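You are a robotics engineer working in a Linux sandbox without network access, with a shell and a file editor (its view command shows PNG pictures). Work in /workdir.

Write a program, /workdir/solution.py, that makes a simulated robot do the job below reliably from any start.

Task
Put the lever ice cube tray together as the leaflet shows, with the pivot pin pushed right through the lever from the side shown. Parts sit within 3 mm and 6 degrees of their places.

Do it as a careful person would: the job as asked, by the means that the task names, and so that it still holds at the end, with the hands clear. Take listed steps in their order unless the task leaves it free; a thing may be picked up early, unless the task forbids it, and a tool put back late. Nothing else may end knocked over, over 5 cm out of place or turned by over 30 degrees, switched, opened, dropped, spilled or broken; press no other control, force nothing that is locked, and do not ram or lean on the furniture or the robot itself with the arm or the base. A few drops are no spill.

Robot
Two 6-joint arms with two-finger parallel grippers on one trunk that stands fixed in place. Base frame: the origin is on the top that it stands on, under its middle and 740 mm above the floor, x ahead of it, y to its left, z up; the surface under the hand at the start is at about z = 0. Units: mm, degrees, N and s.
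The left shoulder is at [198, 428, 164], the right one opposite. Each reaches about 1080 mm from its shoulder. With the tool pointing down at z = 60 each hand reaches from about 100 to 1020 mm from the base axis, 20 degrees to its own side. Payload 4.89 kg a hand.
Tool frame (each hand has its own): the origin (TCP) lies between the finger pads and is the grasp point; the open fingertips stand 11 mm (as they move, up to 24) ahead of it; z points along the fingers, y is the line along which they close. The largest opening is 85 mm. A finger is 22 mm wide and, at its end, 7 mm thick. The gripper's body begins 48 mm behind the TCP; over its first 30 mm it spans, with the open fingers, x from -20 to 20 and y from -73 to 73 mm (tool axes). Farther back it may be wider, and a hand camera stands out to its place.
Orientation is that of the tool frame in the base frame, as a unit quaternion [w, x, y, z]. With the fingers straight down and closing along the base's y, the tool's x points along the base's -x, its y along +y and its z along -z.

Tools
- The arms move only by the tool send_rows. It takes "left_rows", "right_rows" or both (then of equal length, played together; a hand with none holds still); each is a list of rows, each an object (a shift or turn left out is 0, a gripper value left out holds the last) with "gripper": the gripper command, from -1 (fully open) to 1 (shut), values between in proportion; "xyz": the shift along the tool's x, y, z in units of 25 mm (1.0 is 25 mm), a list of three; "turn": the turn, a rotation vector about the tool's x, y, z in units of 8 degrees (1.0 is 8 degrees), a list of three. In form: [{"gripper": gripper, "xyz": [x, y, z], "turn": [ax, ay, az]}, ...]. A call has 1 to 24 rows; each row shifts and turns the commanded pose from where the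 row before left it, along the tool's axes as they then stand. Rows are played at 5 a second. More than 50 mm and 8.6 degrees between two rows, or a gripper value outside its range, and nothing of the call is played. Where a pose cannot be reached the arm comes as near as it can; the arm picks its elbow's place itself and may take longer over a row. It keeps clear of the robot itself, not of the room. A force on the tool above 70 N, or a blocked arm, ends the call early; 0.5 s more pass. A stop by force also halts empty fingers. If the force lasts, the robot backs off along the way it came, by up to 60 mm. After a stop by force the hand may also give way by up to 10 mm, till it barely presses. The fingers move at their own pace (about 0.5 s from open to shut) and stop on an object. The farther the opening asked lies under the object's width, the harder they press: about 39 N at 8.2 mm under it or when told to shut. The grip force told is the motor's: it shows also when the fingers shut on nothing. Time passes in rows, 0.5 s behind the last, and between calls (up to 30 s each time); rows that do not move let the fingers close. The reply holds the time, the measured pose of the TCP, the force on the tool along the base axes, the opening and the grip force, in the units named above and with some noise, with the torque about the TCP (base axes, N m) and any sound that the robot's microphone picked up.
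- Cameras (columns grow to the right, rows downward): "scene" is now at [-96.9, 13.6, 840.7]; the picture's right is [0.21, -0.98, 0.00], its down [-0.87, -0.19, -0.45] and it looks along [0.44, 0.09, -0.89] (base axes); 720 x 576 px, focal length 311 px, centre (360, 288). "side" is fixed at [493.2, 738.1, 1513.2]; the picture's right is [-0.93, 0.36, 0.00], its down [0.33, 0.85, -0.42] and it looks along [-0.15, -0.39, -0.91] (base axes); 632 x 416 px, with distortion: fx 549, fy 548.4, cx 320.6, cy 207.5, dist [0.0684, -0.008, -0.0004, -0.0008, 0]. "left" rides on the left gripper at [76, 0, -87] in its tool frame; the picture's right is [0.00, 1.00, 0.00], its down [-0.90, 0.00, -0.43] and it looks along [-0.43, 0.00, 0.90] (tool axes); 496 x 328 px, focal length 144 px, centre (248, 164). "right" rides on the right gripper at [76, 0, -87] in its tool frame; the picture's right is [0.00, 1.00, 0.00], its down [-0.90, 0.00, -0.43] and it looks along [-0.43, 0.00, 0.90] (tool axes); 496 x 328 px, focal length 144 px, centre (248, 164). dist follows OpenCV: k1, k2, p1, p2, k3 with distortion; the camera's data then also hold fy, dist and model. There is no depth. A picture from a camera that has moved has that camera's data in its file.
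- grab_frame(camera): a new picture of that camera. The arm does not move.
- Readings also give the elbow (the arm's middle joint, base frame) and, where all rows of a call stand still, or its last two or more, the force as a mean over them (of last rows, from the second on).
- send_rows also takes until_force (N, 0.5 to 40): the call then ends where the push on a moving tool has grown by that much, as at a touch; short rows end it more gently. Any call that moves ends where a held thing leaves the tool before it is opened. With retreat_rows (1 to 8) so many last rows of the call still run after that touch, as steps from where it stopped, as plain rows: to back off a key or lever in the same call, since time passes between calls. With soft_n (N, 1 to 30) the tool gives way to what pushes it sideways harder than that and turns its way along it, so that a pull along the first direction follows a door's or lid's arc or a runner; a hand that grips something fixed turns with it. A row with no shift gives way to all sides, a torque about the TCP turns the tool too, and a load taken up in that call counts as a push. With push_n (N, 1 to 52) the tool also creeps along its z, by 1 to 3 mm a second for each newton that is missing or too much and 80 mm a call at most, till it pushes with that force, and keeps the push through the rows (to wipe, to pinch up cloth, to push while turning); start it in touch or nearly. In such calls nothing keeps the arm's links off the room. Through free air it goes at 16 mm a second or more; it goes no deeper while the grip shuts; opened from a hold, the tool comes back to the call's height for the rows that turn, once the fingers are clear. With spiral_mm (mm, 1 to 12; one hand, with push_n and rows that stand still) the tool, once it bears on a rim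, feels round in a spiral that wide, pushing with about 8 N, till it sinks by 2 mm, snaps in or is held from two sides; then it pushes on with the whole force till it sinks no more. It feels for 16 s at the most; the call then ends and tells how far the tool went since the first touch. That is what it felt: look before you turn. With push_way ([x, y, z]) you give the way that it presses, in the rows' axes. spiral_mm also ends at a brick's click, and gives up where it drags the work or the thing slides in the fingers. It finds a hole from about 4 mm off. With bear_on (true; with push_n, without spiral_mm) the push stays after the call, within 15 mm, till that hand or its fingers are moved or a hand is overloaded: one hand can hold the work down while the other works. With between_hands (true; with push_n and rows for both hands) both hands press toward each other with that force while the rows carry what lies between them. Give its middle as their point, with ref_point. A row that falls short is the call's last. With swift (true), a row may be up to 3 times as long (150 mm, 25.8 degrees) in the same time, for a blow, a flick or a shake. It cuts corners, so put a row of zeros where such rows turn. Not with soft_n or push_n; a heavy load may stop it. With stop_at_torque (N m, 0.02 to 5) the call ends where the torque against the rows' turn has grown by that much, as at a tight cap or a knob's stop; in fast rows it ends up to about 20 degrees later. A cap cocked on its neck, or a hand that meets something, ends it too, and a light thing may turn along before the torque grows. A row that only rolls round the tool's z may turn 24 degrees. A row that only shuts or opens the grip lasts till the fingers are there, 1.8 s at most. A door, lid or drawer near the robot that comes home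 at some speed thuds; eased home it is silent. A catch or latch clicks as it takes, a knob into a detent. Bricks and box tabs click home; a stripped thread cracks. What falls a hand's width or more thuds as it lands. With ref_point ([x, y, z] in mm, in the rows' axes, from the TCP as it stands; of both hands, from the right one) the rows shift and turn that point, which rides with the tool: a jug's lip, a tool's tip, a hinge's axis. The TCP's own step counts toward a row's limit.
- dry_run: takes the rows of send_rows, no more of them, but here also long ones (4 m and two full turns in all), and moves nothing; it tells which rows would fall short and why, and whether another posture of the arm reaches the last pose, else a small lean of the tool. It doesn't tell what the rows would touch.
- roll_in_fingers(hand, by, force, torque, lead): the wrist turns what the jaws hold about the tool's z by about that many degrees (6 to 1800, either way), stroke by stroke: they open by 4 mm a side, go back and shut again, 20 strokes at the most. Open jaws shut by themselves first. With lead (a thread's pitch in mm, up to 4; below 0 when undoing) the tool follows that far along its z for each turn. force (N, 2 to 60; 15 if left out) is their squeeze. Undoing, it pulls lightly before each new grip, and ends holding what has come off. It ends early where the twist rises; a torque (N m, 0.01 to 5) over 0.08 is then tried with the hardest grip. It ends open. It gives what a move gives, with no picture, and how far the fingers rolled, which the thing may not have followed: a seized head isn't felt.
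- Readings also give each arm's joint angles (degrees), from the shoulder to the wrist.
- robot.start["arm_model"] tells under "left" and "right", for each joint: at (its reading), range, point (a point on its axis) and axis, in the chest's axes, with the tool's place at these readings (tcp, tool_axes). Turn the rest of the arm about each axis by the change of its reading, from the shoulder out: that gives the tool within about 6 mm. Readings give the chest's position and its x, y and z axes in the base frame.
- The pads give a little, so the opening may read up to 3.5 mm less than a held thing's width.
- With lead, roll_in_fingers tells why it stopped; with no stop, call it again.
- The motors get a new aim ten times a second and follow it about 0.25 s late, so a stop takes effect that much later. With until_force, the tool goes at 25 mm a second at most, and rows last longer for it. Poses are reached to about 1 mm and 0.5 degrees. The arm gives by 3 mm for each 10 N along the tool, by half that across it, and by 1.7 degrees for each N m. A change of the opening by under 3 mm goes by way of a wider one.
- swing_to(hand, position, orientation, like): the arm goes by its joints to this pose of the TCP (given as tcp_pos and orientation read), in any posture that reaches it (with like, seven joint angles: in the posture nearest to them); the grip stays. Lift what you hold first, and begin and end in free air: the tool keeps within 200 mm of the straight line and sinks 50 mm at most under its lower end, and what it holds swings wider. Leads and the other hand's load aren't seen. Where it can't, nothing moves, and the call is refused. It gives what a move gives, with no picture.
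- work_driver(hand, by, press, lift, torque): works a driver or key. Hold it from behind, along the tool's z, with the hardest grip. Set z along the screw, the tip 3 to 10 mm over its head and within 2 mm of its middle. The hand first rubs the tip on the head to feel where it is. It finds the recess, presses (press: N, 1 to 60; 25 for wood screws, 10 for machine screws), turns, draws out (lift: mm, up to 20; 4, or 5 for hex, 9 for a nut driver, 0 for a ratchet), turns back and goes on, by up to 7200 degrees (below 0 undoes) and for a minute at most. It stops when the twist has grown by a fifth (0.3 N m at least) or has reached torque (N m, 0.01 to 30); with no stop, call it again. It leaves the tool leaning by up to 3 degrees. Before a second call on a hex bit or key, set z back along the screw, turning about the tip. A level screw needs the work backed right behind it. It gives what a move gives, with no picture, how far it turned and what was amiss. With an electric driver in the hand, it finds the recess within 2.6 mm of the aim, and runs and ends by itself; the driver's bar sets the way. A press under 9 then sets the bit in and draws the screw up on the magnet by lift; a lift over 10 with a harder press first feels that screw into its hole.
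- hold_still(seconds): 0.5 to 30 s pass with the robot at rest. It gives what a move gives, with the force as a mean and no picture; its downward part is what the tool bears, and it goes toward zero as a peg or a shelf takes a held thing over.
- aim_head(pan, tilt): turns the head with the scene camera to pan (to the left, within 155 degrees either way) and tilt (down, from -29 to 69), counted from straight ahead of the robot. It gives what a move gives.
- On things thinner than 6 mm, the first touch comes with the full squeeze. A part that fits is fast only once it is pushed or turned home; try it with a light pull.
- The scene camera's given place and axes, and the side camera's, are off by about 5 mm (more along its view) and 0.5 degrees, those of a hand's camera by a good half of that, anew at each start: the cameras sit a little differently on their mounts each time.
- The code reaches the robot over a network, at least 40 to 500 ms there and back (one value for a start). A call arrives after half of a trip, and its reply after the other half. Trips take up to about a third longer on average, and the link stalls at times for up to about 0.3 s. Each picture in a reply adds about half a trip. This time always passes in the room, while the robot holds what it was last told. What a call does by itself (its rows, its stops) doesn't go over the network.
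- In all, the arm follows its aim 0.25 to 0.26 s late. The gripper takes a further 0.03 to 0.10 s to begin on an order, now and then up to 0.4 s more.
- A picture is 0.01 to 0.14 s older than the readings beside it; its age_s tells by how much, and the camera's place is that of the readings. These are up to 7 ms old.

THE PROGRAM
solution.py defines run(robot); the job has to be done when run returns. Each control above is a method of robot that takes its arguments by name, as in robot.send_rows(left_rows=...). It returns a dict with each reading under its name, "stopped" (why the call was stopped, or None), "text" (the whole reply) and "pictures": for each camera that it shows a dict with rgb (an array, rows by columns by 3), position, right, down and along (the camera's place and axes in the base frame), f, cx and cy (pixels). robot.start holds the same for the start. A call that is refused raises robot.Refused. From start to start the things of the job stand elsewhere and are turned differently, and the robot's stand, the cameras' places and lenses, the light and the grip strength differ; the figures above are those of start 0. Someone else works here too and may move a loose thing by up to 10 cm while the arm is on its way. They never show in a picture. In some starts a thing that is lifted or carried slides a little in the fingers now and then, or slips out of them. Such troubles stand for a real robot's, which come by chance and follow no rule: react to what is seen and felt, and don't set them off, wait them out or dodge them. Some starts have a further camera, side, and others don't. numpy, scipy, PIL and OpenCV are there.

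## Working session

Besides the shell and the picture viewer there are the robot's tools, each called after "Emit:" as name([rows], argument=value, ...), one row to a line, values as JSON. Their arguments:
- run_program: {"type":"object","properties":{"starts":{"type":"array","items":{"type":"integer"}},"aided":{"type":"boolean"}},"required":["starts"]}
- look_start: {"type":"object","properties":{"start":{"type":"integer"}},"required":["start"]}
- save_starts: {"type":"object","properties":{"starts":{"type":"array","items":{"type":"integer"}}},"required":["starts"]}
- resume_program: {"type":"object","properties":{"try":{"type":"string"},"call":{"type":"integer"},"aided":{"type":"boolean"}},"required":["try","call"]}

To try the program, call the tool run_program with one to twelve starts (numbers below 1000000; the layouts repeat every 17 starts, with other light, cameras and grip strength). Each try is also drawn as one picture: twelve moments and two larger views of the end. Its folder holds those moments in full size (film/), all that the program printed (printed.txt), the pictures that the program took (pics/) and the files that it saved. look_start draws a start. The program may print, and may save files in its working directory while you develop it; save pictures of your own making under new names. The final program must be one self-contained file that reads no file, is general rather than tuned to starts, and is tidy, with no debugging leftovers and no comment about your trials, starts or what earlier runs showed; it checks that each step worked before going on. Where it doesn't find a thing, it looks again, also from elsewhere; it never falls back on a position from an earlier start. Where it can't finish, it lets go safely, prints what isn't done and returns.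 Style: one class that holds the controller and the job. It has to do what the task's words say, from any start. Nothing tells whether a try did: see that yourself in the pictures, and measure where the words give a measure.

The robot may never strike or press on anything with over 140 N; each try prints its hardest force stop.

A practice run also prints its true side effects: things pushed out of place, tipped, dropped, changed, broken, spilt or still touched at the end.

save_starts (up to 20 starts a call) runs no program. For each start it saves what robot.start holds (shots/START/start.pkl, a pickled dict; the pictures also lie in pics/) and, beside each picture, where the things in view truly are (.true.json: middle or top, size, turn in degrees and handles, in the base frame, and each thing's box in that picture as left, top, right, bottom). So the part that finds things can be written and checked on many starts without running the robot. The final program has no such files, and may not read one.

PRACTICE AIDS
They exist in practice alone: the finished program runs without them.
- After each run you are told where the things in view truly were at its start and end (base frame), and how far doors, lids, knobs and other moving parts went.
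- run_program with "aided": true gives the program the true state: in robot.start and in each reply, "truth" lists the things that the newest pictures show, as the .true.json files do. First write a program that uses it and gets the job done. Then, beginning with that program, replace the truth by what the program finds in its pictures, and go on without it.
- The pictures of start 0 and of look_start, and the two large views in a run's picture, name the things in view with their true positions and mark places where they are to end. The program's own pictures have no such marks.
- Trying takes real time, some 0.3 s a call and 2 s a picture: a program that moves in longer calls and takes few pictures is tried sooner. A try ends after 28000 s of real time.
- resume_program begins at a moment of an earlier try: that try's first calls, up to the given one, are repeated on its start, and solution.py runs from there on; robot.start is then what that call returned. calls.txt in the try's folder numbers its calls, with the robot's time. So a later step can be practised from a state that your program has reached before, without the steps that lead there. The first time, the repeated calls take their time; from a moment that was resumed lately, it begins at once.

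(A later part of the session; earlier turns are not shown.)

```bash
cd /workdir; cat src/c_vision.py; cat src/z_final.py
```

```text
    # ------------------------------------------------------------------ pictures

    def look(self, hand):
        picture = self.call("grab_frame", camera=hand)["pictures"][hand]
        return self.make_view(hand, picture, self.tool(hand), self.width(hand))

    def make_view(self, hand, picture, tool, width):
        """A picture with its colours told relative to the table, and the fingers masked out."""
        axes = np.array([picture["right"], picture["down"], picture["along"]]).T
        tool = tool.copy()
        tool[:3, :3] = Rotation.from_matrix(axes @ CAMERA[:3, :3].T).as_matrix()
        view = SimpleNamespace(hand=hand, tool=tool, focal=picture["f"],
                               centre=np.array([picture["cx"], picture["cy"]]) - 0.5)
        rgb = np.ascontiguousarray(picture["rgb"][..., :3])
        free = np.ones(rgb.shape[:2], np.uint8)
        for box in self.hand_boxes(width)[4:] + [(-20, 20, -45, 45, -90, -47)]:
            corners = self.project(view, apply(tool, lattice(box[:4] + (max(box[4], -85), box[5]), 999)))
            cv2.fillConvexPoly(free, cv2.convexHull(np.clip(corners, -3000, 3000).astype(np.int32)), 0)
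        free[int(0.86 * len(free)):] = 0
        view.free = cv2.erode(free, np.ones((7, 7), np.uint8), borderValue=0).astype(np.float32)

        smooth = cv2.GaussianBlur(rgb.astype(np.float32), (0, 0), 0.6) + 3
        table = self.table_colour(view, smooth)
        view.image = (smooth / table).astype(np.float32)
        red, green, blue = np.moveaxis(np.log(view.image), -1, 0)
        warm, cool = red - green + TABLE_TINT[0], blue - green + TABLE_TINT[1]
        hue, strength = np.degrees(np.arctan2(-cool, warm)), np.hypot(warm, cool)
        light = (red + green + blue) / 3
        bare = ramp((warm * TABLE_TINT[0] + cool * TABLE_TINT[1]) / np.dot(TABLE_TINT, TABLE_TINT), 0.35, 0.75)
        bare *= smooth.max(-1) < 252
        lit = ramp(light, -1.1, -0.8)
        grey = (1 - bare) * ramp(strength, 0.26, 0.16) * lit
        brightness = rgb.mean(-1).astype(np.uint8)
        shade = np.log((cv2.medianBlur(brightness, 51) + 3.0) / smooth.mean(-1))
        colours = {
            "table": bare * lit,
            "grey": grey,
            "white": grey * ramp(light, 0, 0.25),
            "red": ramp(strength, 0.15, 0.3) * ramp(hue, -25, -5) * ramp(hue, 46, 36),
            "wood": ramp(strength, 0.06, 0.18) * ramp(hue, 33, 44) * ramp(hue, 76, 66) * lit,
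            "yellow": ramp(strength, 0.08, 0.22) * ramp(hue, 62, 72) * ramp(hue, 135, 115),
            "dark": np.maximum(ramp(shade, 0.15, 0.5), 0.6 * grey) * (1 - 0.7 * bare) * ramp(warm, 0.5, 0.3),
            "lit": ramp(light, -1.0, -0.7),
        }
        view.colour = {name: layer.astype(np.float32) for name, layer in colours.items()}
        return view

    def table_colour(self, view, picture):
        """The table is the bluest of the large things in a picture, whatever the camera's cast."""
        usable = (view.free > 0) & (picture[..., 1] > 45)
        colours = picture[usable][::5] if usable.sum() > 500 else picture.reshape(-1, 3)
        blueness = np.log(colours[:, 2] / colours[:, 0])
        level = np.percentile(blueness, 78)
        for _ in range(3):
            alike = np.abs(blueness - level) < 0.09
            level = np.median(blueness[alike])
        return np.median(colours[alike], axis=0)

    def project(self, view, points, mount=None):
        camera = view.tool @ (self.mount[view.hand] if mount is None else mount)
        local = (points - camera[:3, 3]) @ camera[:3, :3]
        return local[..., :2] / np.maximum(local[..., 2:], 1.0) * view.focal + view.centre

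    @staticmethod
    def sample(layer, pixels, smooth=cv2.INTER_LINEAR):
        """Reads a picture between its pixels; outside it there is zero."""
        pixels = np.clip(pixels, -99, 9999).astype(np.float32)
        pieces = [cv2.remap(layer, pixels[first:first + 30000], None, smooth)
                  for first in range(0, len(pixels), 30000)]
        return np.concatenate(pieces)

    def seen(self, views, colours, points, dark_hides=True):
        """The mean colours of points over several views, and how well each point shows."""
        total, weights = np.zeros((len(colours),) + points.shape[:-1]), np.zeros(points.shape[:-1])
        for view in views:
            pixels = self.project(view, points)
            weight = self.sample(view.free * view.colour["lit"] if dark_hides else view.free, pixels)
            weight = weight * (500 / np.linalg.norm(points[:, :1] - apply(view.tool, CAMERA[:3, 3]), axis=-1)) ** 3
            weights += weight
            total += [weight * self.sample(view.colour[colour], pixels) for colour in colours]
        return total / (weights + 1e-6), ramp(weights, 0, 0.45)

    def patch_score(self, name, views, poses):
        """How well a thing's colour fills its patch, with bare table round it; 1 is the best."""
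        colour, (x0, x1, y0, y1, z), border = PATCHES[name]
        pitch = np.sqrt((x1 - x0) * (y1 - y0) / 28)
        inside = lattice((x0, x1, y0, y1, z, z), pitch)
        around = lattice((x0 - border, x1 + border, y0 - border, y1 + border, z, z), pitch * 1.2)
        around = around[box_distance(around, (x0, x1, y0, y1, -99, 99)) > border - 0.1]
        points = np.einsum("nij,mj->nmi", poses[:, :3, :3], np.vstack([inside, around])) + poses[:, None, :3, 3]
        (own, table), shown = self.seen(views, (colour, "table"), points, name != "pin")
        count = len(inside)
        filled = np.mean((own * shown + 0.4 * (1 - shown))[:, :count], axis=1)
        framed = np.mean(((1 - own) * (0.5 + 0.5 * table) * shown + 0.6 * (1 - shown))[:, count:], axis=1)
        return filled * framed

    def search(self, name, views, near=None):
        """Finds a thing by its colour, anywhere or near a pose; gives its pose and a score."""
        rest = RESTING.get(name, np.eye(4))
        colour, (x0, x1, y0, y1, z), _ = PATCHES[name]
        middle = apply(rest, [(x0 + x1) / 2, 0, z])
        centred = frame(-middle[0], -middle[1]) @ rest
        step = np.clip((y1 - y0) / 5, 4, 30)
        spots = lattice(WORK_AREA + (middle[2], middle[2]), step)
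        if near is not None:
            spots = spots[np.linalg.norm(spots[:, :2] - near[:2, 3], axis=1) < 160]
        for other, to_box, box in self.obstacles(("pin", "rail rest")):
            if name == "pin" or name.startswith("fallen") and other in ("pan", "leaflet", "room"):
                spots = spots[box_distance(apply(to_box, spots), box) > 4]
        if not len(spots):
            return None, 0.0
        (own,), shown = self.seen(views, (colour,), spots[:, None], name != "pin")
        spots = spots[(own * shown)[:, 0] > 0.4]
        if not len(spots):
            return None, 0.0

        def poses_at(places):
            poses = np.tile(np.eye(4), (len(places), 1, 1))
            poses[:, :3, :3] = Rotation.from_euler("z", places[:, 2:], degrees=True).as_matrix()
            poses[:, :2, 3] = places[:, :2]
            return poses @ centred

        turn = np.clip(1.2 * np.degrees((y1 - y0) / (x1 - x0)), 5, 15)
        yaws = {"pin": [0.0], "leaflet": np.arange(0, 360, 15.0)}.get(name, np.arange(0, 180, turn))
        spots = spots[::1 + len(spots) * len(yaws) // 12000]
        places = np.array([(x, y, yaw) for x, y, _ in spots for yaw in yaws])
        moves = lattice((-1, 1, -1, 1, -1, 1), 1) * [step, step, turn / 2]
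        places = places[np.argsort(-self.patch_score(name, views, poses_at(places)))[:12]]
        for scale in (1.5, 1, 1, 0.5, 0.5, 0.25, 0.12):
            tries = places[:, None] + scale * moves
            scores = self.patch_score(name, views, poses_at(tries.reshape(-1, 3))).reshape(len(places), -1)
            places = tries[np.arange(len(places)), scores.argmax(1)]
        best = scores.max(1).argmax()
        return poses_at(places)[best], scores.max()

    @staticmethod
    def stroke_samples(strokes):
        """Points on strokes, their directions and their widths."""
        points, directions, widths = [], [], []
        for x0, y0, x1, y1, z, width in strokes:
            length = np.hypot(x1 - x0, y1 - y0)
            count = int(np.clip(length / 1.5, 3, 40))
            points += list(np.linspace((x0, y0, z), (x1, y1, z), count))
            directions += [((x1 - x0) / length, (y1 - y0) / length, 0)] * count
            widths += [width] * count
        return np.array(points), np.array(directions), np.array(widths, float)

    def stroke_profiles(self, view, pose, samples, offsets, mount=None):
        """Across each visible stroke point: how much the picture looks like that stroke."""
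        points, directions, widths = samples
        pixels = self.project(view, apply(pose, points), mount)
        tangent = self.project(view, apply(pose, points + directions), mount) - pixels
        normal = tangent[:, ::-1] * [1, -1] / (np.linalg.norm(tangent, axis=1)[:, None] + 1e-9)
        sideways = np.cross(directions, [0, 0, 1]) * widths[:, None] / 2
        half = np.abs(np.sum((self.project(view, apply(pose, points + sideways), mount) - pixels) * normal, 1))
        shown = self.sample(view.free, pixels[:, None])[:, 0] > 0.99

        def slope(shift):
            spots = pixels[:, None] + (offsets + shift[:, None])[..., None] * normal[:, None]
            return (self.sample(view.image, spots + 0.5 * normal[:, None], cv2.INTER_CUBIC)
                    - self.sample(view.image, spots - 0.5 * normal[:, None], cv2.INTER_CUBIC))

        half = np.where(widths != 0, np.hypot(half, 0.9), 0)
        rise, fall = slope(-half), slope(half)
        contrast = np.mean(rise * fall, axis=-1) * np.where(widths == 0, 1, -1)[:, None]
        strength = np.sqrt(np.maximum(contrast, 0)) * ((widths >= 0)[:, None] | (rise.sum(-1) > 0))
        peaks = np.zeros_like(strength)
        middle = strength[:, 1:-1]
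        highest = (middle >= strength[:, :-2]) & (middle > strength[:, 2:])
        peaks[:, 1:-1] = highest * middle ** 2 / (middle ** 2 + 0.05 ** 2)
        return shown, normal, peaks

    def stroke_evidence(self, strokes, views, span, place, loose, spacing=0.125):
        """What pictures show across a thing's strokes, and how the strokes move with its coordinates.

        place gives the thing's pose and the camera's mount for a step of the coordinates.
        """
        samples = self.stroke_samples(strokes)
        offsets = np.arange(-span - 1, span + 1.01, spacing)
        pose, mount = place(np.zeros(12))
        probes = [place(0.1 * np.eye(12)[index]) for index in loose]
        slopes, peaks = [], []
        for view in views:
            shown, normal, found = self.stroke_profiles(view, pose, samples, offsets, mount)
            pixels = self.project(view, apply(pose, samples[0]), mount)
            changes = [self.project(view, apply(moved, samples[0]), turned) - pixels for moved, turned in probes]
            slopes.append(np.sum(np.array(changes) * normal, -1).T[shown] / 0.1)
            peaks.append(found[shown])
        return offsets, np.vstack(slopes), np.vstack(peaks)

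    def align(self, name, guesses, views, shift=7.0, aside=7.0, turn=4.0):
        """Tries all shifts and turns round some guesses at a thing's pose, then fits the best."""
        length = EXTENT[name][1]
        grid = lattice((-aside, aside, -turn * length / 57.3, turn * length / 57.3, 0, 0), 0.9)[:, :2]
        grid[:, 1] *= 57.3 / length
        span = 1.3 * (aside + turn * length / 57.3)

        def votes(strokes, start):
            if not strokes:
                return 0
            offsets, slopes, peaks = self.stroke_evidence(
                strokes, views, span, lambda step: (start @ nudge(step[:6]), None), (1, 5), 0.25)
            near = np.maximum(maximum_filter1d(peaks, 5, axis=1), 0.6 * maximum_filter1d(peaks, 9, axis=1))
            index = np.clip((slopes @ grid.T - offsets[0]) / 0.25 + 0.5, 0, len(offsets) - 1).astype(int)
            return np.sum(np.take_along_axis(near, index, 1) - 0.3, axis=0)

        best, found = -np.inf, guesses[0]
        for guess in guesses:
            for along in np.linspace(-shift, shift, int(1.7 * shift) + 1):
                start = guess @ frame(along)
                scores = votes(STROKES[name], start) - votes(VOIDS.get(name), start)
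                scores -= (along / shift) ** 2 + (grid[:, 0] / aside) ** 2 + (grid[:, 1] / turn) ** 2
                if scores.max() > best:
                    across, yaw = grid[scores.argmax()]
                    best, found = scores.max(), start @ frame(0, across, 0, yaw)
        return self.fit(name, found, views, reach=2.0)

    def fit(self, name, pose, views, freedom=(4, 4, 0, 0, 0, 3), reach=5.0, calibrate=False):
        """Fits a thing's strokes to pictures; freedom tells how far each coordinate may be off.

        Gives the pose and the share of the strokes that were found.
        """
        spread = np.array(tuple(freedom) + ((2, 2, 4, 0.4, 0.4, 0.4) if calibrate else (0,) * 6), float)
        loose = np.flatnonzero(spread)
        values, prior = np.zeros(12), np.diag(1 / spread[loose] ** 2)

        def place(step):
            trial = values + step
            return pose @ nudge(trial[:6]), CAMERA @ nudge(trial[6:]) if calibrate else None

        for span in (reach, max(reach / 2, 2.0), 2.0):
            offsets, slopes, peaks = self.stroke_evidence(STROKES[name], views, span, place, loose)
            if len(slopes) < 10:
                return pose, 0.0
            step = np.zeros(len(loose))
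            for sigma in np.geomspace(0.5 * span, max(0.5, span / 6), 8):
                match = peaks * np.exp(-0.5 * ((offsets - (slopes @ step)[:, None]) / sigma) ** 2)
                support = match.sum(1)
                aim = match @ offsets / (support + 1e-9)
                weight = 2 * support / (support + 0.4)
                system = slopes.T @ (weight[:, None] * slopes) + prior
                step = np.linalg.solve(system, slopes.T @ (weight * aim) - prior @ values[loose])
            values[loose] += step
        found, mount = place(0)
        if calibrate:
            self.mount[views[0].hand] = mount
        return found, float(np.minimum(support, 1).mean())


def run(robot):
    TrayJob(robot).run()
```

```bash
cd /workdir; sed -n 100,335p src/d_job.py
```

```text
            guesses = [rough @ frame(-8, yaw=yaw) @ frame(8) for yaw in range(0, 360, 30)]
        elif name == "rail":
            guesses = [rough, at_height(0, rough)]
        else:
            guesses = [rough] + guesses * (name == "pan")
        if name in ("spine", "lever"):
            guesses += [guess @ frame(yaw=180) for guess in guesses]
        if name in STANDS:
            guesses = [at_height(z, guess) for z in (STAND_FLOOR, EXTENT[anchor][5]) for guess in guesses]
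        pose, share = self.align(name, guesses, [view], *LEEWAY[name])
        if view.hand not in self.calibrated:
            share = self.fit(name, pose, [view], (4, 4, 6, 0, 0, 3))[1]
        if name == "pin" and share <= FITTED[name]:
            self.tip_over(view.hand, apply(rough, [-8, 0, 28]))
        return pose if share > FITTED[name] else None

    def tip_over(self, hand, place):
        """Sweeps the fingertips through a place, to lay down a pin that stands on its knob."""
        for turn in QUARTERS:
            tips = frame(*place, heading(self.tool(hand)) + turn) @ self.shut_tips()
            start, end = tips @ frame(y=-30), tips @ frame(y=15)
            if next(self.clearance(hand, [end], 0)) > 8 and self.sweep(hand, start, end):
                return

    def locate(self, hand, name, yaw):
        """Measures where a thing is now. False if it isn't near its last place, None if there is no view."""
        if self.has_fallen(name):
            return self.locate_fallen(hand, name)
        for _ in range(3):
            before = self.known[name]
            view = self.inspect(hand, name, yaw)
            if view is None:
                return None
            pose = self.recognise(name, view)
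            if pose is not None:
                self.note(name, pose)
            if np.linalg.norm((self.known[name] - before)[:2, 3]) < 20:
                return pose is not None
        return False

    def has_fallen(self, name):
        return self.known[name][2, 2] < 0.8

    def locate_fallen(self, hand, name):
        """Measures a fallen plate from several sides, since it may rest aslant on something."""
        fallen, guess = "fallen " + name, self.known[name] @ OUTLINE
        guess = frame(*guess[:2, 3], 0, heading(guess)) @ RESTING[fallen]
        for _ in range(3):
            self.known[fallen] = guess
            view = self.inspect(hand, fallen, heading(self.tool(hand)))
            before = self.known.pop(fallen)
            if view is None:
                return None
            guess, score = self.search(fallen, [view], before)
            if score < 0.7 * FOUND[fallen]:
                return False
            if gap(guess, before)[0] < 25:
                break
        views, middle = [view], self.tool(hand)
        for x, y in ((0, 60), (0, -60), (45, 0)):
            if self.go(hand, middle @ frame(x, y)):
                views.append(self.look(hand))
        pose, share = self.fit_outline(fallen, guess, views)
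        if share > FITTED[fallen]:
            self.known[name] = pose @ inverse(OUTLINE)
        return share > FITTED[fallen]

    def fit_outline(self, fallen, guess, views):
        """Fits a fallen plate either way round and either side up; one that lies level is set on its support."""
        flips = (0, 180) if fallen == "fallen spine" else (0,)
        starts = [up(z, guess) @ frame(yaw=yaw, pitch=flip, roll=tilt)
                  for yaw, flip, tilt, z in product((0, 180), flips, (0, 25, -25), (-7, 6))]
        fits = sorted((self.fit(fallen, start, views, (6, 6, 8, 15, 8, 5), 6.0) for start in starts),
                      key=lambda found: -found[1])
        pose, share = self.fit(fallen, fits[0][0], views, (6, 6, 8, 15, 8, 5), 3.0)
        for support in (0, EXTENT[STANDS[fallen.split()[1]]][5]):
            if abs(pose[2, 2]) > 0.997 and abs(pose[2, 3] - support - 2) < 4:
                level = frame(*pose[:2, 3], support + 1.3, heading(pose), 0 if pose[2, 2] > 0 else 180)
                pose = self.fit(fallen, level, views, reach=2.0)[0]
        return pose, share

    def locate_pan(self, hand, yaw):
        loaded = self.load[hand]
        for _ in range(3):
            if self.locate(hand, "pan", yaw) or loaded and not self.holds(hand):
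                return
            self.require(["pan"], [hand])
        raise RuntimeError("the pan can't be measured")

    def use(self, hand):
        """Gives the work area to one hand; at first its camera's mount is measured on the pan."""
        self.park(OTHER[hand])
        for _ in range(3):
            if hand in self.calibrated:
                return
            self.locate_pan(hand, heading(self.tool(hand)))
            views = [self.look(hand)]
            now = round(wrap(heading(self.tool(hand)) - heading(self.known["pan"])) / 90) * 90
            for turn, higher in ((90, 0), (180, 0), (-90, 0), (0, 70)):
                if any(self.go(hand, self.viewpoint(hand, "pan", now + turn, higher + extra), 85) for extra in (0, 50)):
                    views.append(self.look(hand))
            pose, share = self.fit("pan", self.known["pan"], views, (6, 6, 0, 0, 0, 4), 7.0, calibrate=True)
            if share > 0.7:
                self.note("pan", pose)
                self.calibrated.add(hand)
            else:
                self.mount[hand] = CAMERA
        if hand not in self.calibrated:
            raise RuntimeError(f"the {hand} hand's camera can't be measured")

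    # ------------------------------------------------------------------ picking and placing

    def holds(self, hand):
        load = self.load[hand]
        if load and self.width(hand) < max(1.2, load.width - 6):
            self.load[hand] = None
        return self.load[hand] is not None

    def in_tray(self, pose):
        place = (inverse(self.known["pan"]) @ pose)[:3, 3]
        return abs(place[0]) < 125 and abs(place[1]) < 45

    def grips(self, name, handling, pose):
        """Yields the tool poses that may hold a part, in its frame, each with its awkwardness."""
        back = frame(z=-self.tip_reach(handling.width))
        best_place, best_height = handling.holds[0]
        if pose[2, 2] < 0.8:
            side = np.sign(pose[2, 1])
            for slant, flip in product((45, 38, 52, 30, 110, 125), (0, 180)):
                corner = frame(best_place, -1.3 * side, best_height, 90 * side, slant)
                yield corner @ frame(11 if slant < 90 else -11, yaw=flip) @ DOWN @ back, 8 * abs(slant - 45)
            return
        for lean, (place, height), flip in product((0, 10, -10, 20, -20, 30, -30, 40, -40), handling.holds, (0, 180)):
            tips = max(height, 1.0 - pose[2, 3]) + 11 * abs(np.sin(np.radians(lean)))
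            cost = 15 * abs(lean) + 4 * abs(abs(place) - abs(best_place)) + 20 * (best_height - height)
            yield frame(place, 0, tips, 0, lean) @ frame(yaw=flip) @ DOWN @ back, cost

    def plans(self, hand, name, handling, seat, pose=None):
        """Yields the ways in which a hand can take a part to a seat in the tray's frame, the handiest first."""
        pose, pan, options = self.known[name] if pose is None else pose, self.known["pan"], []
        final = self.in_tray(pan @ seat)
        if pose[2, 2] < 0.8:
            handling = FALLEN[name]
            if final and abs(pose[2, 1]) < 0.9999:
                return
        seats = [seat, seat @ frame(yaw=180)] if final and name in ("divider", "rail") else [seat]
        for (grip, cost), seat in product(self.grips(name, handling, pose), seats):
            stations = pose @ grip, pan @ seat @ grip, self.tool(hand)
            arms = [self.posture(hand, at) for at in stations]
            overhangs = final and name == "pin" and grip[0, 2] < -0.1
            if not overhangs and all(arm and arm.room > 8 and at[2, 2] < -0.48 for arm, at in zip(arms[:2], stations)):
                rolls = [arm.roll if arm else 0 for arm in arms]
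                cost += 0.5 * abs(rolls[1] - rolls[0]) + 0.2 * abs(rolls[2] - rolls[0])
                options.append(SimpleNamespace(hand=hand, name=name, grip=grip, seat=seat, origin=pose, cost=cost,
                                               **handling._asdict()))
        under = (STANDS.get(name), "rail rest", "pan" if self.in_tray(pose) else None)
        dead_ends = 0
        for needed, plan in product((3, -6), sorted(options, key=lambda option: option.cost)):
            grasp, seated = pose @ plan.grip, pan @ plan.seat @ plan.grip
            lifted = up(plan.lift, grasp)
            openings = [plan.width + play for play in (24, 14, 8) if needed < min(
                self.clearance(hand, [grasp, up(30, grasp), lifted], plan.width + play, None, (name,), under))]
            if not openings or next(self.clearance(hand, [seated], plan.width + 8, None, (name,),
                                                   ("pan",) if final else ())) < 4:
                continue
            carry = next(self.clear_routes(hand, lifted, self.over_seat(plan), plan.width, plan), None)
            if carry:
                plan.opening, plan.legs = openings[0], ([grasp], [lifted], carry, [seated])
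                yield plan
            else:
                dead_ends += 1
                if dead_ends == 4:
                    return

    def over_seat(self, plan, offset=np.eye(4)):
        """The tool pose that holds a part over its seat, clear of the tray."""
        return up(self.tray_height + 20 - plan.seat[2, 3], self.known["pan"] @ plan.seat @ offset @ plan.grip)

    def take(self, name, handling, seat):
        """Finds a part and lifts it; gives the plan for it, or None if it wasn't found or held."""
        first = {hand: next(self.plans(hand, name, handling, seat), None) for hand in HANDS}

        def effort(hand):
            distance = sum(np.linalg.norm(self.known[name][:2, 3] - at[:2])
                           for at in (self.base[hand], 0.5 * (self.tool(hand)[:3, 3] + self.base[hand])))
            return distance / 2 + (first[hand].cost if first[hand] else 600)

        hands = sorted(HANDS, key=effort)
        for hand in hands:
            self.use(hand)
            yaw = heading(self.known[name] @ first[hand].grip if first[hand] else self.tool(hand))
            found = self.in_tray(self.known[name]) or self.locate(hand, name, yaw)
            if found is False:
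                next(self.leads[name])
                return None
            plan = found and self.reach_for(self.plans(hand, name, handling, seat))
            if plan:
                return plan if self.pick(plan) else None
        if name in STANDS and not self.has_fallen(name):
            if name == "spine":
                self.known["pan"] = self.known["pan"] @ frame(yaw=180)
            self.require([STANDS[name]])
        elif not any(self.lay_aside(hand, name, handling, seat) or self.rake_out(hand, name) for hand in hands):
            next(self.leads[name])
        return None

    def reach_for(self, plans):
        """Brings the open hand over a part by the first plan that the arm can follow, and gives that plan."""
        for plan in islice(plans, 14):
            grasp = plan.origin @ plan.grip
            top = max(apply(plan.origin, lattice(EXTENT[plan.name], 999))[:, 2].max(),
                      self.tray_height * self.in_tray(plan.origin))
            for height in (40, 80):
                hover = up(top + height - grasp[2, 3], grasp)
                if self.go(plan.hand, hover, plan.opening, plan.legs):
                    self.settle(plan.hand, hover)
                    return plan
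        return None

    def free_spots(self, name, handling, seat):
        """Yields clear places on the table from which a hand could take a part to its seat, the nearest first."""
        now = self.known[name]
        rest = frame(z=1.3, roll=90 * np.sign(now[2, 1])) if self.has_fallen(name) else np.eye(4)
        yaw = bearing_of(now[:, 0])
        places = [(x, y, turn) for x, y, _ in lattice((180, 540, -480, 480, 0, 0), 60) for turn in range(-135, 181, 45)]
        places.sort(key=lambda place: np.linalg.norm(place[:2] - now[:2, 3]) + abs(place[2]))
        solids = self.obstacles((name,))
        for x, y, turn in places:
            spot = frame(x, y, 0, yaw + turn) @ rest
            points = apply(spot, lattice(EXTENT[name], 20))
            if all(box_distance(apply(to_box, points), box).min() > 35 for _, to_box, box in solids):
                if any(next(self.plans(hand, name, handling, seat, spot), None) for hand in HANDS):
                    yield spot

    def lay_aside(self, hand, name, handling, seat):
        """Moves a part that can't go straight to its seat to a better place on the table."""
```

Emit:
run_program(starts=[100,101,102,103,104,105,106,107,108,109,110,111], aided=false)

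```text
start 100: the program ran to its end; ended at 815 s after 511 calls; force stops 0; side effects: none; picture: runs/027_start100/film.png
truly, at the start (base frame, mm): ice cube pan middle [195.0, 63.0, 19.0], turned 9.0 degrees; slotted spine middle [384.0, -104.0, 36.0], turned -95.0 degrees; divider middle [365.0, 552.0, 29.0], turned -110.0 degrees; divider middle [351.0, 513.0, 29.0], turned -110.0 degrees; divider middle [336.0, 473.0, 29.0], turned -110.0 degrees; divider middle [322.0, 434.0, 29.0], turned -110.0 degrees; divider middle [308.0, 395.0, 29.0], turned -110.0 degrees; divider middle [293.0, 355.0, 29.0], turned -110.0 degrees; link rail middle [261.0, -131.0, 18.0], turned -73.0 degrees; lever middle [50.0, -151.0, 10.0], turned 37.0 degrees; pivot pin middle [364.0, 171.0, 7.0], turned -65.0 degrees; leaflet middle [574.0, 222.0, 133.0], turned -74.0 degrees; spine stand middle [384.0, -104.0, 8.0], turned -95.0 degrees; rail rest middle [261.0, -131.0, 6.0], turned -73.0 degrees
truly, at the end (base frame, mm): ice cube pan middle [201.0, 59.0, 19.0], turned 10.0 degrees; slotted spine middle [201.0, 60.0, 35.0], turned 10.0 degrees; divider middle [284.0, 74.0, 28.0], turned -170.0 degrees; divider middle [251.0, 68.0, 28.0], turned -170.0 degrees; divider middle [217.0, 62.0, 28.0], turned -170.0 degrees; divider middle [184.0, 57.0, 28.0], turned -170.0 degrees; divider middle [151.0, 51.0, 28.0], turned -170.0 degrees; divider middle [117.0, 45.0, 28.0], turned 10.0 degrees; link rail middle [200.0, 59.0, 42.0], turned 10.0 degrees; lever middle [217.0, 64.0, 57.0], turned 10.0 degrees; pivot pin middle [307.0, 76.0, 58.0], turned 10.0 degrees
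The tray is assembled.

start 101: the program ran to its end; ended at 532 s after 338 calls; force stops 0; side effects: none; picture: runs/027_start101/film.png
truly, at the start (base frame, mm): ice cube pan middle [280.0, -66.0, 19.0], turned -169.0 degrees; slotted spine middle [458.0, -396.0, 36.0], turned -86.0 degrees; divider middle [293.0, 268.0, 29.0], turned -75.0 degrees; divider middle [304.0, 227.0, 29.0], turned -75.0 degrees; divider middle [316.0, 187.0, 29.0], turned -75.0 degrees; divider middle [327.0, 146.0, 29.0], turned -75.0 degrees; divider middle [338.0, 106.0, 29.0], turned -75.0 degrees; divider middle [349.0, 65.0, 29.0], turned -75.0 degrees; link rail middle [375.0, -356.0, 18.0], turned -93.0 degrees; lever middle [228.0, -357.0, 10.0], turned -71.0 degrees; pivot pin middle [313.0, -244.0, 7.0], turned -93.0 degrees; leaflet middle [670.0, -121.0, 133.0], turned -87.0 degrees; spine stand middle [458.0, -396.0, 8.0], turned -86.0 degrees; divider stand middle [321.0, 167.0, 9.0], turned -75.0 degrees; rail rest middle [375.0, -356.0, 6.0], turned -93.0 degrees
truly, at the end (base frame, mm): ice cube pan middle [281.0, -68.0, 19.0], turned -168.0 degrees; slotted spine middle [280.0, -68.0, 35.0], turned 12.0 degrees; divider middle [364.0, -51.0, 28.0], turned -168.0 degrees; divider middle [331.0, -58.0, 28.0], turned -168.0 degrees; divider middle [297.0, -65.0, 28.0], turned -168.0 degrees; divider middle [264.0, -72.0, 28.0], turned -168.0 degrees; divider middle [231.0, -78.0, 28.0], turned -168.0 degrees; divider middle [198.0, -85.0, 28.0], turned -168.0 degrees; link rail middle [281.0, -68.0, 42.0], turned 12.0 degrees; lever middle [296.0, -66.0, 57.0], turned 13.0 degrees; pivot pin middle [387.0, -50.0, 58.0], turned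 12.0 degrees
The tray is assembled.

start 102: the program ran to its end; ended at 545 s after 373 calls; force stops 0; side effects: none; picture: runs/027_start102/film.png
truly, at the start (base frame, mm): ice cube pan middle [280.0, 109.0, 19.0], turned 66.0 degrees; slotted spine middle [504.0, -207.0, 36.0], turned -117.0 degrees; divider middle [311.0, 530.0, 29.0], turned -59.0 degrees; divider middle [332.0, 494.0, 29.0], turned -59.0 degrees; divider middle [354.0, 458.0, 29.0], turned -59.0 degrees; divider middle [375.0, 422.0, 29.0], turned -59.0 degrees; divider middle [397.0, 386.0, 29.0], turned -59.0 degrees; divider middle [418.0, 350.0, 29.0], turned -59.0 degrees; link rail middle [282.0, -216.0, 18.0], turned -97.0 degrees; lever middle [143.0, -196.0, 10.0], turned 136.0 degrees; pivot pin middle [444.0, -24.0, 7.0], turned -107.0 degrees; divider stand middle [364.0, 440.0, 9.0], turned -59.0 degrees; leaflet middle [603.0, 229.0, 133.0], turned -93.0 degrees; spine stand middle [504.0, -207.0, 8.0], turned -117.0 degrees; rail rest middle [282.0, -216.0, 6.0], turned -97.0 degrees
truly, at the end (base frame, mm): ice cube pan middle [280.0, 108.0, 19.0], turned 67.0 degrees; slotted spine middle [281.0, 108.0, 35.0], turned -113.0 degrees; divider middle [247.0, 30.0, 28.0], turned -113.0 degrees; divider middle [260.0, 61.0, 28.0], turned -113.0 degrees; divider middle [274.0, 92.0, 28.0], turned -113.0 degrees; divider middle [287.0, 124.0, 28.0], turned -113.0 degrees; divider middle [300.0, 155.0, 28.0], turned -113.0 degrees; divider middle [313.0, 186.0, 28.0], turned -113.0 degrees; link rail middle [281.0, 108.0, 42.0], turned -113.0 degrees; lever middle [273.0, 93.0, 57.0], turned -111.0 degrees; pivot pin middle [235.0, 9.0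, 58.0], turned -113.0 degrees
The tray is assembled.

start 103: the program ran to its end; ended at 533 s after 334 calls; force stops 0; side effects: none; picture: runs/027_start103/film.png
truly, at the start (base frame, mm): ice cube pan middle [231.0, 40.0, 19.0], turned -49.0 degrees; slotted spine middle [435.0, -297.0, 36.0], turned -77.0 degrees; divider middle [282.0, 437.0, 29.0], turned -118.0 degrees; divider middle [263.0, 400.0, 29.0], turned -118.0 degrees; divider middle [243.0, 363.0, 29.0], turned -118.0 degrees; divider middle [224.0, 326.0, 29.0], turned -118.0 degrees; divider middle [204.0, 288.0, 29.0], turned -118.0 degrees; divider middle [185.0, 251.0, 29.0], turned -118.0 degrees; link rail middle [301.0, -212.0, 18.0], turned -77.0 degrees; lever middle [144.0, -189.0, 10.0], turned 134.0 degrees; pivot pin middle [451.0, 12.0, 7.0], turned -77.0 degrees; leaflet middle [595.0, -62.0, 133.0], turned -90.0 degrees; rail rest middle [301.0, -212.0, 6.0], turned -77.0 degrees
truly, at the end (base frame, mm): ice cube pan middle [230.0, 41.0, 19.0], turned -49.0 degrees; slotted spine middle [229.0, 42.0, 35.0], turned 131.0 degrees; divider middle [173.0, 106.0, 28.0], turned 131.0 degrees; divider middle [196.0, 80.0, 28.0], turned 131.0 degrees; divider middle [218.0, 55.0, 28.0], turned 131.0 degrees; divider middle [241.0, 29.0, 28.0], turned 131.0 degrees; divider middle [263.0, 4.0, 28.0], turned 131.0 degrees; divider middle [285.0, -22.0, 28.0], turned 131.0 degrees; link rail middle [229.0, 43.0, 42.0], turned -49.0 degrees; lever middle [218.0, 53.0, 57.0], turned 131.0 degrees; pivot pin middle [161.0, 126.0, 58.0], turned 131.0 degrees
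The tray is assembled.

start 104: the program ran to its end; ended at 521 s after 348 calls; force stops 0; side effects: none; picture: runs/027_start104/film.png
truly, at the start (base frame, mm): ice cube pan middle [218.0, -10.0, 19.0], turned 6.0 degrees; slotted spine middle [442.0, -345.0, 36.0], turned -91.0 degrees; divider middle [283.0, 439.0, 29.0], turned -88.0 degrees; divider middle [284.0, 397.0, 29.0], turned -88.0 degrees; divider middle [285.0, 355.0, 29.0], turned -88.0 degrees; divider middle [287.0, 313.0, 29.0], turned -88.0 degrees; divider middle [288.0, 271.0, 29.0], turned -88.0 degrees; divider middle [289.0, 229.0, 29.0], turned -88.0 degrees; link rail middle [350.0, -306.0, 18.0], turned -97.0 degrees; lever middle [106.0, -209.0, 10.0], turned -149.0 degrees; pivot pin middle [442.0, -25.0, 7.0], turned -73.0 degrees; leaflet middle [652.0, -95.0, 133.0], turned -75.0 degrees; divider stand middle [286.0, 334.0, 9.0], turned -88.0 degrees
truly, at the end (base frame, mm): ice cube pan middle [220.0, -12.0, 19.0], turned 6.0 degrees; slotted spine middle [220.0, -11.0, 35.0], turned 6.0 degrees; divider middle [304.0, -2.0, 28.0], turned -174.0 degrees; divider middle [271.0, -6.0, 28.0], turned -174.0 degrees; divider middle [237.0, -10.0, 28.0], turned -174.0 degrees; divider middle [203.0, -13.0, 28.0], turned -174.0 degrees; divider middle [169.0, -17.0, 28.0], turned -174.0 degrees; divider middle [135.0, -21.0, 28.0], turned -174.0 degrees; link rail middle [219.0, -11.0, 42.0], turned 7.0 degrees; lever middle [235.0, -10.0, 57.0], turned 7.0 degrees; pivot pin middle [327.0, -4.0, 58.0], turned 6.0 degrees
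The tray is assembled.

start 105: the program ran to its end; ended at 616 s after 398 calls; force stops 0; side effects: none; picture: runs/027_start105/film.png
truly, at the start (base frame, mm): ice cube pan middle [375.0, -15.0, 19.0], turned -169.0 degrees; slotted spine middle [468.0, -450.0, 36.0], turned -77.0 degrees; divider middle [360.0, 317.0, 29.0], turned -86.0 degrees; divider middle [363.0, 275.0, 29.0], turned -86.0 degrees; divider middle [366.0, 233.0, 29.0], turned -86.0 degrees; divider middle [369.0, 191.0, 29.0], turned -86.0 degrees; divider middle [372.0, 149.0, 29.0], turned -86.0 degrees; divider middle [375.0, 107.0, 29.0], turned -86.0 degrees; link rail middle [339.0, -429.0, 18.0], turned -114.0 degrees; lever middle [191.0, -496.0, 10.0], turned -101.0 degrees; pivot pin middle [414.0, -251.0, 7.0], turned -70.0 degrees; leaflet middle [657.0, -48.0, 133.0], turned -99.0 degrees; divider stand middle [367.0, 212.0, 9.0], turned -86.0 degrees; spine stand middle [468.0, -450.0, 8.0], turned -77.0 degrees; rail rest middle [339.0, -429.0, 6.0], turned -114.0 degrees
truly, at the end (base frame, mm): ice cube pan middle [375.0, -12.0, 19.0], turned -168.0 degrees; slotted spine middle [375.0, -12.0, 35.0], turned 12.0 degrees; divider middle [458.0, 6.0, 28.0], turned -168.0 degrees; divider middle [425.0, -2.0, 28.0], turned -168.0 degrees; divider middle [392.0, -9.0, 28.0], turned -168.0 degrees; divider middle [359.0, -16.0, 28.0], turned -168.0 degrees; divider middle [325.0, -23.0, 28.0], turned -168.0 degrees; divider middle [292.0, -30.0, 28.0], turned -168.0 degrees; link rail middle [375.0, -11.0, 42.0], turned 12.0 degrees; lever middle [390.0, -7.0, 57.0], turned 12.0 degrees; pivot pin middle [481.0, 6.0, 57.0], turned 12.0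 degrees
The tray is assembled.

start 106: the program ran to its end; ended at 504 s after 360 calls; force stops 0; side effects: none; picture: runs/027_start106/film.png
truly, at the start (base frame, mm): ice cube pan middle [241.0, -33.0, 19.0], turned 107.0 degrees; slotted spine middle [467.0, -288.0, 36.0], turned -90.0 degrees; divider middle [312.0, 356.0, 29.0], turned -116.0 degrees; divider middle [293.0, 319.0, 29.0], turned -116.0 degrees; divider middle [275.0, 281.0, 29.0], turned -116.0 degrees; divider middle [256.0, 243.0, 29.0], turned -116.0 degrees; divider middle [237.0, 205.0, 29.0], turned -116.0 degrees; divider middle [219.0, 168.0, 29.0], turned -116.0 degrees; link rail middle [384.0, -313.0, 18.0], turned -88.0 degrees; lever middle [303.0, -335.0, 10.0], turned -81.0 degrees; pivot pin middle [286.0, -198.0, 7.0], turned -95.0 degrees; leaflet middle [662.0, -72.0, 133.0], turned -95.0 degrees; divider stand middle [265.0, 262.0, 9.0], turned -116.0 degrees; spine stand middle [467.0, -288.0, 8.0], turned -90.0 degrees; rail rest middle [384.0, -313.0, 6.0], turned -88.0 degrees
truly, at the end (base frame, mm): ice cube pan middle [239.0, -34.0, 19.0], turned 106.0 degrees; slotted spine middle [240.0, -34.0, 35.0], turned -74.0 degrees; divider middle [262.0, -116.0, 28.0], turned 106.0 degrees; divider middle [253.0, -84.0, 28.0], turned 106.0 degrees; divider middle [244.0, -51.0, 28.0], turned 106.0 degrees; divider middle [235.0, -18.0, 28.0], turned -74.0 degrees; divider middle [225.0, 15.0, 28.0], turned -74.0 degrees; divider middle [216.0, 47.0, 28.0], turned -74.0 degrees; link rail middle [239.0, -35.0, 42.0], turned -74.0 degrees; lever middle [242.0, -49.0, 57.0], turned -72.0 degrees; pivot pin middle [265.0, -139.0,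 58.0], turned -74.0 degrees
The tray is assembled.

start 107: the program ran to its end; ended at 510 s after 362 calls; force stops 0; side effects: none; picture: runs/027_start107/film.png
truly, at the start (base frame, mm): ice cube pan middle [201.0, -99.0, 19.0], turned 29.0 degrees; slotted spine middle [493.0, -401.0, 36.0], turned -72.0 degrees; divider middle [266.0, 331.0, 29.0], turned -89.0 degrees; divider middle [267.0, 289.0, 29.0], turned -89.0 degrees; divider middle [267.0, 247.0, 29.0], turned -89.0 degrees; divider middle [268.0, 205.0, 29.0], turned -89.0 degrees; divider middle [268.0, 163.0, 29.0], turned -89.0 degrees; divider middle [269.0, 121.0, 29.0], turned -89.0 degrees; link rail middle [366.0, -326.0, 18.0], turned -65.0 degrees; lever middle [192.0, -307.0, 10.0], turned 157.0 degrees; pivot pin middle [479.0, -89.0, 7.0], turned -121.0 degrees; leaflet middle [665.0, 37.0, 133.0], turned -91.0 degrees; divider stand middle [267.0, 226.0, 9.0], turned -89.0 degrees; rail rest middle [366.0, -326.0, 6.0], turned -65.0 degrees; spine stand middle [493.0, -401.0, 8.0], turned -72.0 degrees
truly, at the end (base frame, mm): ice cube pan middle [200.0, -97.0, 19.0], turned 29.0 degrees; slotted spine middle [200.0, -97.0, 35.0], turned 29.0 degrees; divider middle [274.0, -56.0, 28.0], turned -151.0 degrees; divider middle [245.0, -72.0, 28.0], turned -151.0 degrees; divider middle [215.0, -89.0, 28.0], turned -151.0 degrees; divider middle [185.0, -106.0, 28.0], turned -151.0 degrees; divider middle [156.0, -123.0, 28.0], turned -151.0 degrees; divider middle [126.0, -139.0, 28.0], turned -151.0 degrees; link rail middle [200.0, -98.0, 42.0], turned 29.0 degrees; lever middle [213.0, -88.0, 57.0], turned 29.0 degrees; pivot pin middle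 [296.0, -48.0, 58.0], turned 29.0 degrees
The tray is assembled.

start 108: the program ran to its end; ended at 534 s after 337 calls; force stops 0; side effects: none; picture: runs/027_start108/film.png
truly, at the start (base frame, mm): ice cube pan middle [275.0, 28.0, 19.0], turned 177.0 degrees; slotted spine middle [378.0, -330.0, 36.0], turned -81.0 degrees; divider middle [252.0, 399.0, 29.0], turned -59.0 degrees; divider middle [273.0, 363.0, 29.0], turned -59.0 degrees; divider middle [295.0, 327.0, 29.0], turned -59.0 degrees; divider middle [316.0, 291.0, 29.0], turned -59.0 degrees; divider middle [338.0, 255.0, 29.0], turned -59.0 degrees; divider middle [359.0, 219.0, 29.0], turned -59.0 degrees; link rail middle [279.0, -217.0, 18.0], turned -88.0 degrees; lever middle [72.0, -253.0, 10.0], turned -161.0 degrees; pivot pin middle [368.0, -77.0, 7.0], turned -54.0 degrees; leaflet middle [558.0, -58.0, 133.0], turned -80.0 degrees; rail rest middle [279.0, -217.0, 6.0], turned -88.0 degrees; spine stand middle [378.0, -330.0, 8.0], turned -81.0 degrees; divider stand middle [306.0, 309.0, 9.0], turned -59.0 degrees
truly, at the end (base frame, mm): ice cube pan middle [275.0, 28.0, 19.0], turned 177.0 degrees; slotted spine middle [275.0, 28.0, 35.0], turned -3.0 degrees; divider middle [360.0, 24.0, 28.0], turned 177.0 degrees; divider middle [327.0, 25.0, 28.0], turned 177.0 degrees; divider middle [293.0, 27.0, 28.0], turned 177.0 degrees; divider middle [259.0, 29.0, 28.0], turned 177.0 degrees; divider middle [225.0, 31.0, 28.0], turned 177.0 degrees; divider middle [191.0, 33.0, 28.0], turned 177.0 degrees; link rail middle [276.0, 28.0, 42.0], turned -4.0 degrees; lever middle [292.0, 28.0, 57.0], turned -3.0 degrees; pivot pin middle [383.0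, 19.0, 58.0], turned -3.0 degrees
The tray is assembled.

start 109: the program ran to its end; ended at 1471 s after 938 calls; force stops 1, the hardest at 70 N; side effects: none; picture: runs/027_start109/film.png
truly, at the start (base frame, mm): ice cube pan middle [336.0, 40.0, 19.0], turned -13.0 degrees; slotted spine middle [366.0, -237.0, 36.0], turned -119.0 degrees; divider middle [288.0, 421.0, 29.0], turned -118.0 degrees; divider middle [269.0, 383.0, 29.0], turned -118.0 degrees; divider middle [249.0, 346.0, 29.0], turned -118.0 degrees; divider middle [230.0, 309.0, 29.0], turned -118.0 degrees; divider middle [210.0, 272.0, 29.0], turned -118.0 degrees; divider middle [191.0, 235.0, 29.0], turned -118.0 degrees; link rail middle [259.0, -309.0, 18.0], turned -88.0 degrees; lever middle [112.0, -233.0, 10.0], turned 40.0 degrees; pivot pin middle [338.0, -87.0, 7.0], turned -97.0 degrees; leaflet middle [645.0, 59.0, 133.0], turned -76.0 degrees; spine stand middle [366.0, -237.0, 8.0], turned -119.0 degrees; divider stand middle [240.0, 328.0, 9.0], turned -118.0 degrees
truly, at the end (base frame, mm): ice cube pan middle [337.0, 41.0, 19.0], turned -13.0 degrees; slotted spine middle [338.0, 41.0, 35.0], turned -13.0 degrees; divider middle [388.0, 29.0, 28.0], turned 167.0 degrees; divider middle [421.0, 21.0, 28.0], turned 167.0 degrees; divider middle [354.0, 37.0, 28.0], turned 167.0 degrees; divider middle [321.0, 45.0, 28.0], turned 167.0 degrees; divider middle [288.0, 53.0, 28.0], turned 167.0 degrees; divider middle [255.0, 60.0, 28.0], turned 167.0 degrees; link rail middle [338.0, 42.0, 42.0], turned -13.0 degrees; lever middle [349.0, 38.0, 57.0], turned -14.0 degrees; pivot pin middle [338.0, -87.0, 7.0], turned -97.0 degrees
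Not done: lever, pivot pin (the lever doesn't go into its place).

start 110: the program ran to its end; ended at 550 s after 390 calls; force stops 0; side effects: none; picture: runs/027_start110/film.png
truly, at the start (base frame, mm): ice cube pan middle [267.0, -46.0, 19.0], turned -93.0 degrees; slotted spine middle [488.0, -332.0, 36.0], turned -113.0 degrees; divider middle [449.0, 394.0, 29.0], turned -110.0 degrees; divider middle [435.0, 355.0, 29.0], turned -110.0 degrees; divider middle [421.0, 315.0, 29.0], turned -110.0 degrees; divider middle [407.0, 276.0, 29.0], turned -110.0 degrees; divider middle [393.0, 236.0, 29.0], turned -110.0 degrees; divider middle [379.0, 196.0, 29.0], turned -110.0 degrees; link rail middle [381.0, -249.0, 18.0], turned -85.0 degrees; lever middle [226.0, -288.0, 10.0], turned 18.0 degrees; pivot pin middle [394.0, -71.0, 7.0], turned -66.0 degrees; leaflet middle [682.0, -76.0, 133.0], turned -82.0 degrees; spine stand middle [488.0, -332.0, 8.0], turned -113.0 degrees; rail rest middle [381.0, -249.0, 6.0], turned -85.0 degrees; divider stand middle [414.0, 295.0, 9.0], turned -110.0 degrees
truly, at the end (base frame, mm): ice cube pan middle [265.0, -47.0, 19.0], turned -93.0 degrees; slotted spine middle [266.0, -47.0, 35.0], turned -93.0 degrees; divider middle [260.0, -132.0, 28.0], turned -93.0 degrees; divider middle [262.0, -98.0, 28.0], turned -93.0 degrees; divider middle [264.0, -64.0, 28.0], turned -93.0 degrees; divider middle [266.0, -30.0, 28.0], turned -93.0 degrees; divider middle [268.0, 4.0, 28.0], turned -93.0 degrees; divider middle [270.0, 38.0, 28.0], turned -93.0 degrees; link rail middle [265.0, -47.0, 42.0], turned -93.0 degrees; lever middle [264.0, -63.0, 57.0], turned -92.0 degrees;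 pivot pin middle [254.0, -154.0, 57.0], turned -94.0 degrees
The tray is assembled.

start 111: the program ran to its end; ended at 631 s after 338 calls; force stops 0; side effects: none; picture: runs/027_start111/film.png
truly, at the start (base frame, mm): ice cube pan middle [185.0, 119.0, 19.0], turned 71.0 degrees; slotted spine middle [424.0, -206.0, 36.0], turned -98.0 degrees; divider middle [433.0, 450.0, 29.0], turned -113.0 degrees; divider middle [417.0, 411.0, 29.0], turned -113.0 degrees; divider middle [400.0, 372.0, 29.0], turned -113.0 degrees; divider middle [384.0, 334.0, 29.0], turned -113.0 degrees; divider middle [367.0, 295.0, 29.0], turned -113.0 degrees; divider middle [350.0, 257.0, 29.0], turned -113.0 degrees; link rail middle [339.0, -102.0, 18.0], turned -82.0 degrees; lever middle [164.0, -235.0, 10.0], turned -104.0 degrees; pivot pin middle [384.0, 84.0, 7.0], turned -83.0 degrees; leaflet middle [648.0, 89.0, 133.0], turned -83.0 degrees; divider stand middle [392.0, 353.0, 9.0], turned -113.0 degrees; rail rest middle [339.0, -102.0, 6.0], turned -82.0 degrees; spine stand middle [424.0, -206.0, 8.0], turned -98.0 degrees
truly, at the end (base frame, mm): ice cube pan middle [183.0, 120.0, 19.0], turned 71.0 degrees; slotted spine middle [183.0, 121.0, 35.0], turned 71.0 degrees; divider middle [211.0, 201.0, 28.0], turned -109.0 degrees; divider middle [200.0, 169.0, 28.0], turned -109.0 degrees; divider middle [189.0, 137.0, 28.0], turned -109.0 degrees; divider middle [178.0, 105.0, 28.0], turned -109.0 degrees; divider middle [167.0, 72.0, 28.0], turned -109.0 degrees; divider middle [156.0, 40.0, 28.0], turned -109.0 degrees; link rail middle [183.0, 121.0, 42.0], turned -109.0 degrees; lever middle [189.0, 135.0, 57.0], turned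 72.0 degrees; pivot pin middle [222.0, 222.0, 58.0], turned 71.0 degrees
The tray is assembled.
```

```bash
cd /workdir; ls runs/027_start109 | head -20; ls runs/027_start109/pics | wc -l; cat runs/027_start109/printed.txt; head -c 1500 runs/027_start109/calls.txt; cat calls.py
```

```text
calls.txt
film
film.png
pics
printed.txt
solution.py
318
Not done: lever, pivot pin (the lever doesn't go into its place).
1 1.4 s send_rows
2 2.8 s send_rows
3 2.9 s dry_run
4 8.3 s send_rows
5 9.7 s send_rows
6 9.7 s dry_run
7 13.5 s send_rows
8 13.6 s grab_frame
9 13.7 s dry_run
10 15.9 s send_rows
11 15.9 s grab_frame
12 16.1 s dry_run
13 21.5 s send_rows
14 23.5 s send_rows
15 23.6 s dry_run
16 28.9 s send_rows
17 29.0 s grab_frame
18 29.1 s dry_run
19 31.3 s send_rows
20 31.4 s grab_frame
21 34.1 s dry_run
22 36.3 s send_rows
23 36.4 s grab_frame
24 36.7 s grab_frame
25 36.9 s dry_run
26 42.3 s send_rows
27 45.7 s send_rows
28 45.7 s grab_frame
29 45.9 s dry_run
30 49.2 s send_rows
31 49.3 s grab_frame
32 49.4 s dry_run
33 52.8 s send_rows
34 52.9 s grab_frame
35 53.0 s dry_run
36 56.4 s send_rows
37 56.5 s grab_frame
38 56.7 s dry_run
39 60.5 s send_rows
40 60.5 s grab_frame
41 62.5 s dry_run
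42 63.8 s send_rows
43 65.2 s send_rows
44 68.8 s send_rows
45 69.9 s send_rows
46 71.5 s send_rows
47 71.6 s dry_run
48 75.4 s send_rows
49 75.5 s grab_frame
50 75.9 s dry_run
51 77.2 s send_rows
52 78.2 s send_rows
53 79.6 s send_rows
54 81.0 s send_rows
55 82.4 s send_rows
56 86.2 s send_rows
57 87.4 s send_rows
58 89.2 s send_rows
59 89.5 s dry_run
60 91.1 s send_rows
61 92.4 s send_rows
62 94.1 s send_rows
63 95.0 s send_rows
64 96.2 s dry_run
65 98.4 s send_rows
66 99.6 s send_rows
67 102.8 s send_rows
68 104.2 s send_rows
69 104.7 s dry_run
70 110.1 s send_rows
71 112.3 s send_rows
72 112.4 s dry_run
73 117.4 s send_rows
74 117.5 s grab_frame
75 117.8 s grab_frame
76 118.0 s dry_run
77 123.4 s import pickle,sys,numpy as np
np.set_printoptions(precision=1,suppress=True,linewidth=200)
L=pickle.load(open(f'runs/{sys.argv[1]}/log.pkl','rb'))
t0,t1=float(sys.argv[2]),float(sys.argv[3])
for i,c in enumerate(L):
    r=c['reply']
    if 't' in r and t0<=r['t']<=t1:
        a=c['args']; h='left' if 'left_rows' in a or a.get('camera')=='left' or a.get('hand')=='left' else 'right'
        n=len(a.get(h+'_rows',[]))
        print(i,f"{r['t']:.1f}",c['tag'].split('/')[-2:],c['control'][:4],h[0],n,np.array(r[h+'_tcp_pos']),'F',np.array(r[h+'_ft_force']),'w',r[h+'_width'],(r['stopped'] or '')[:70])
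```

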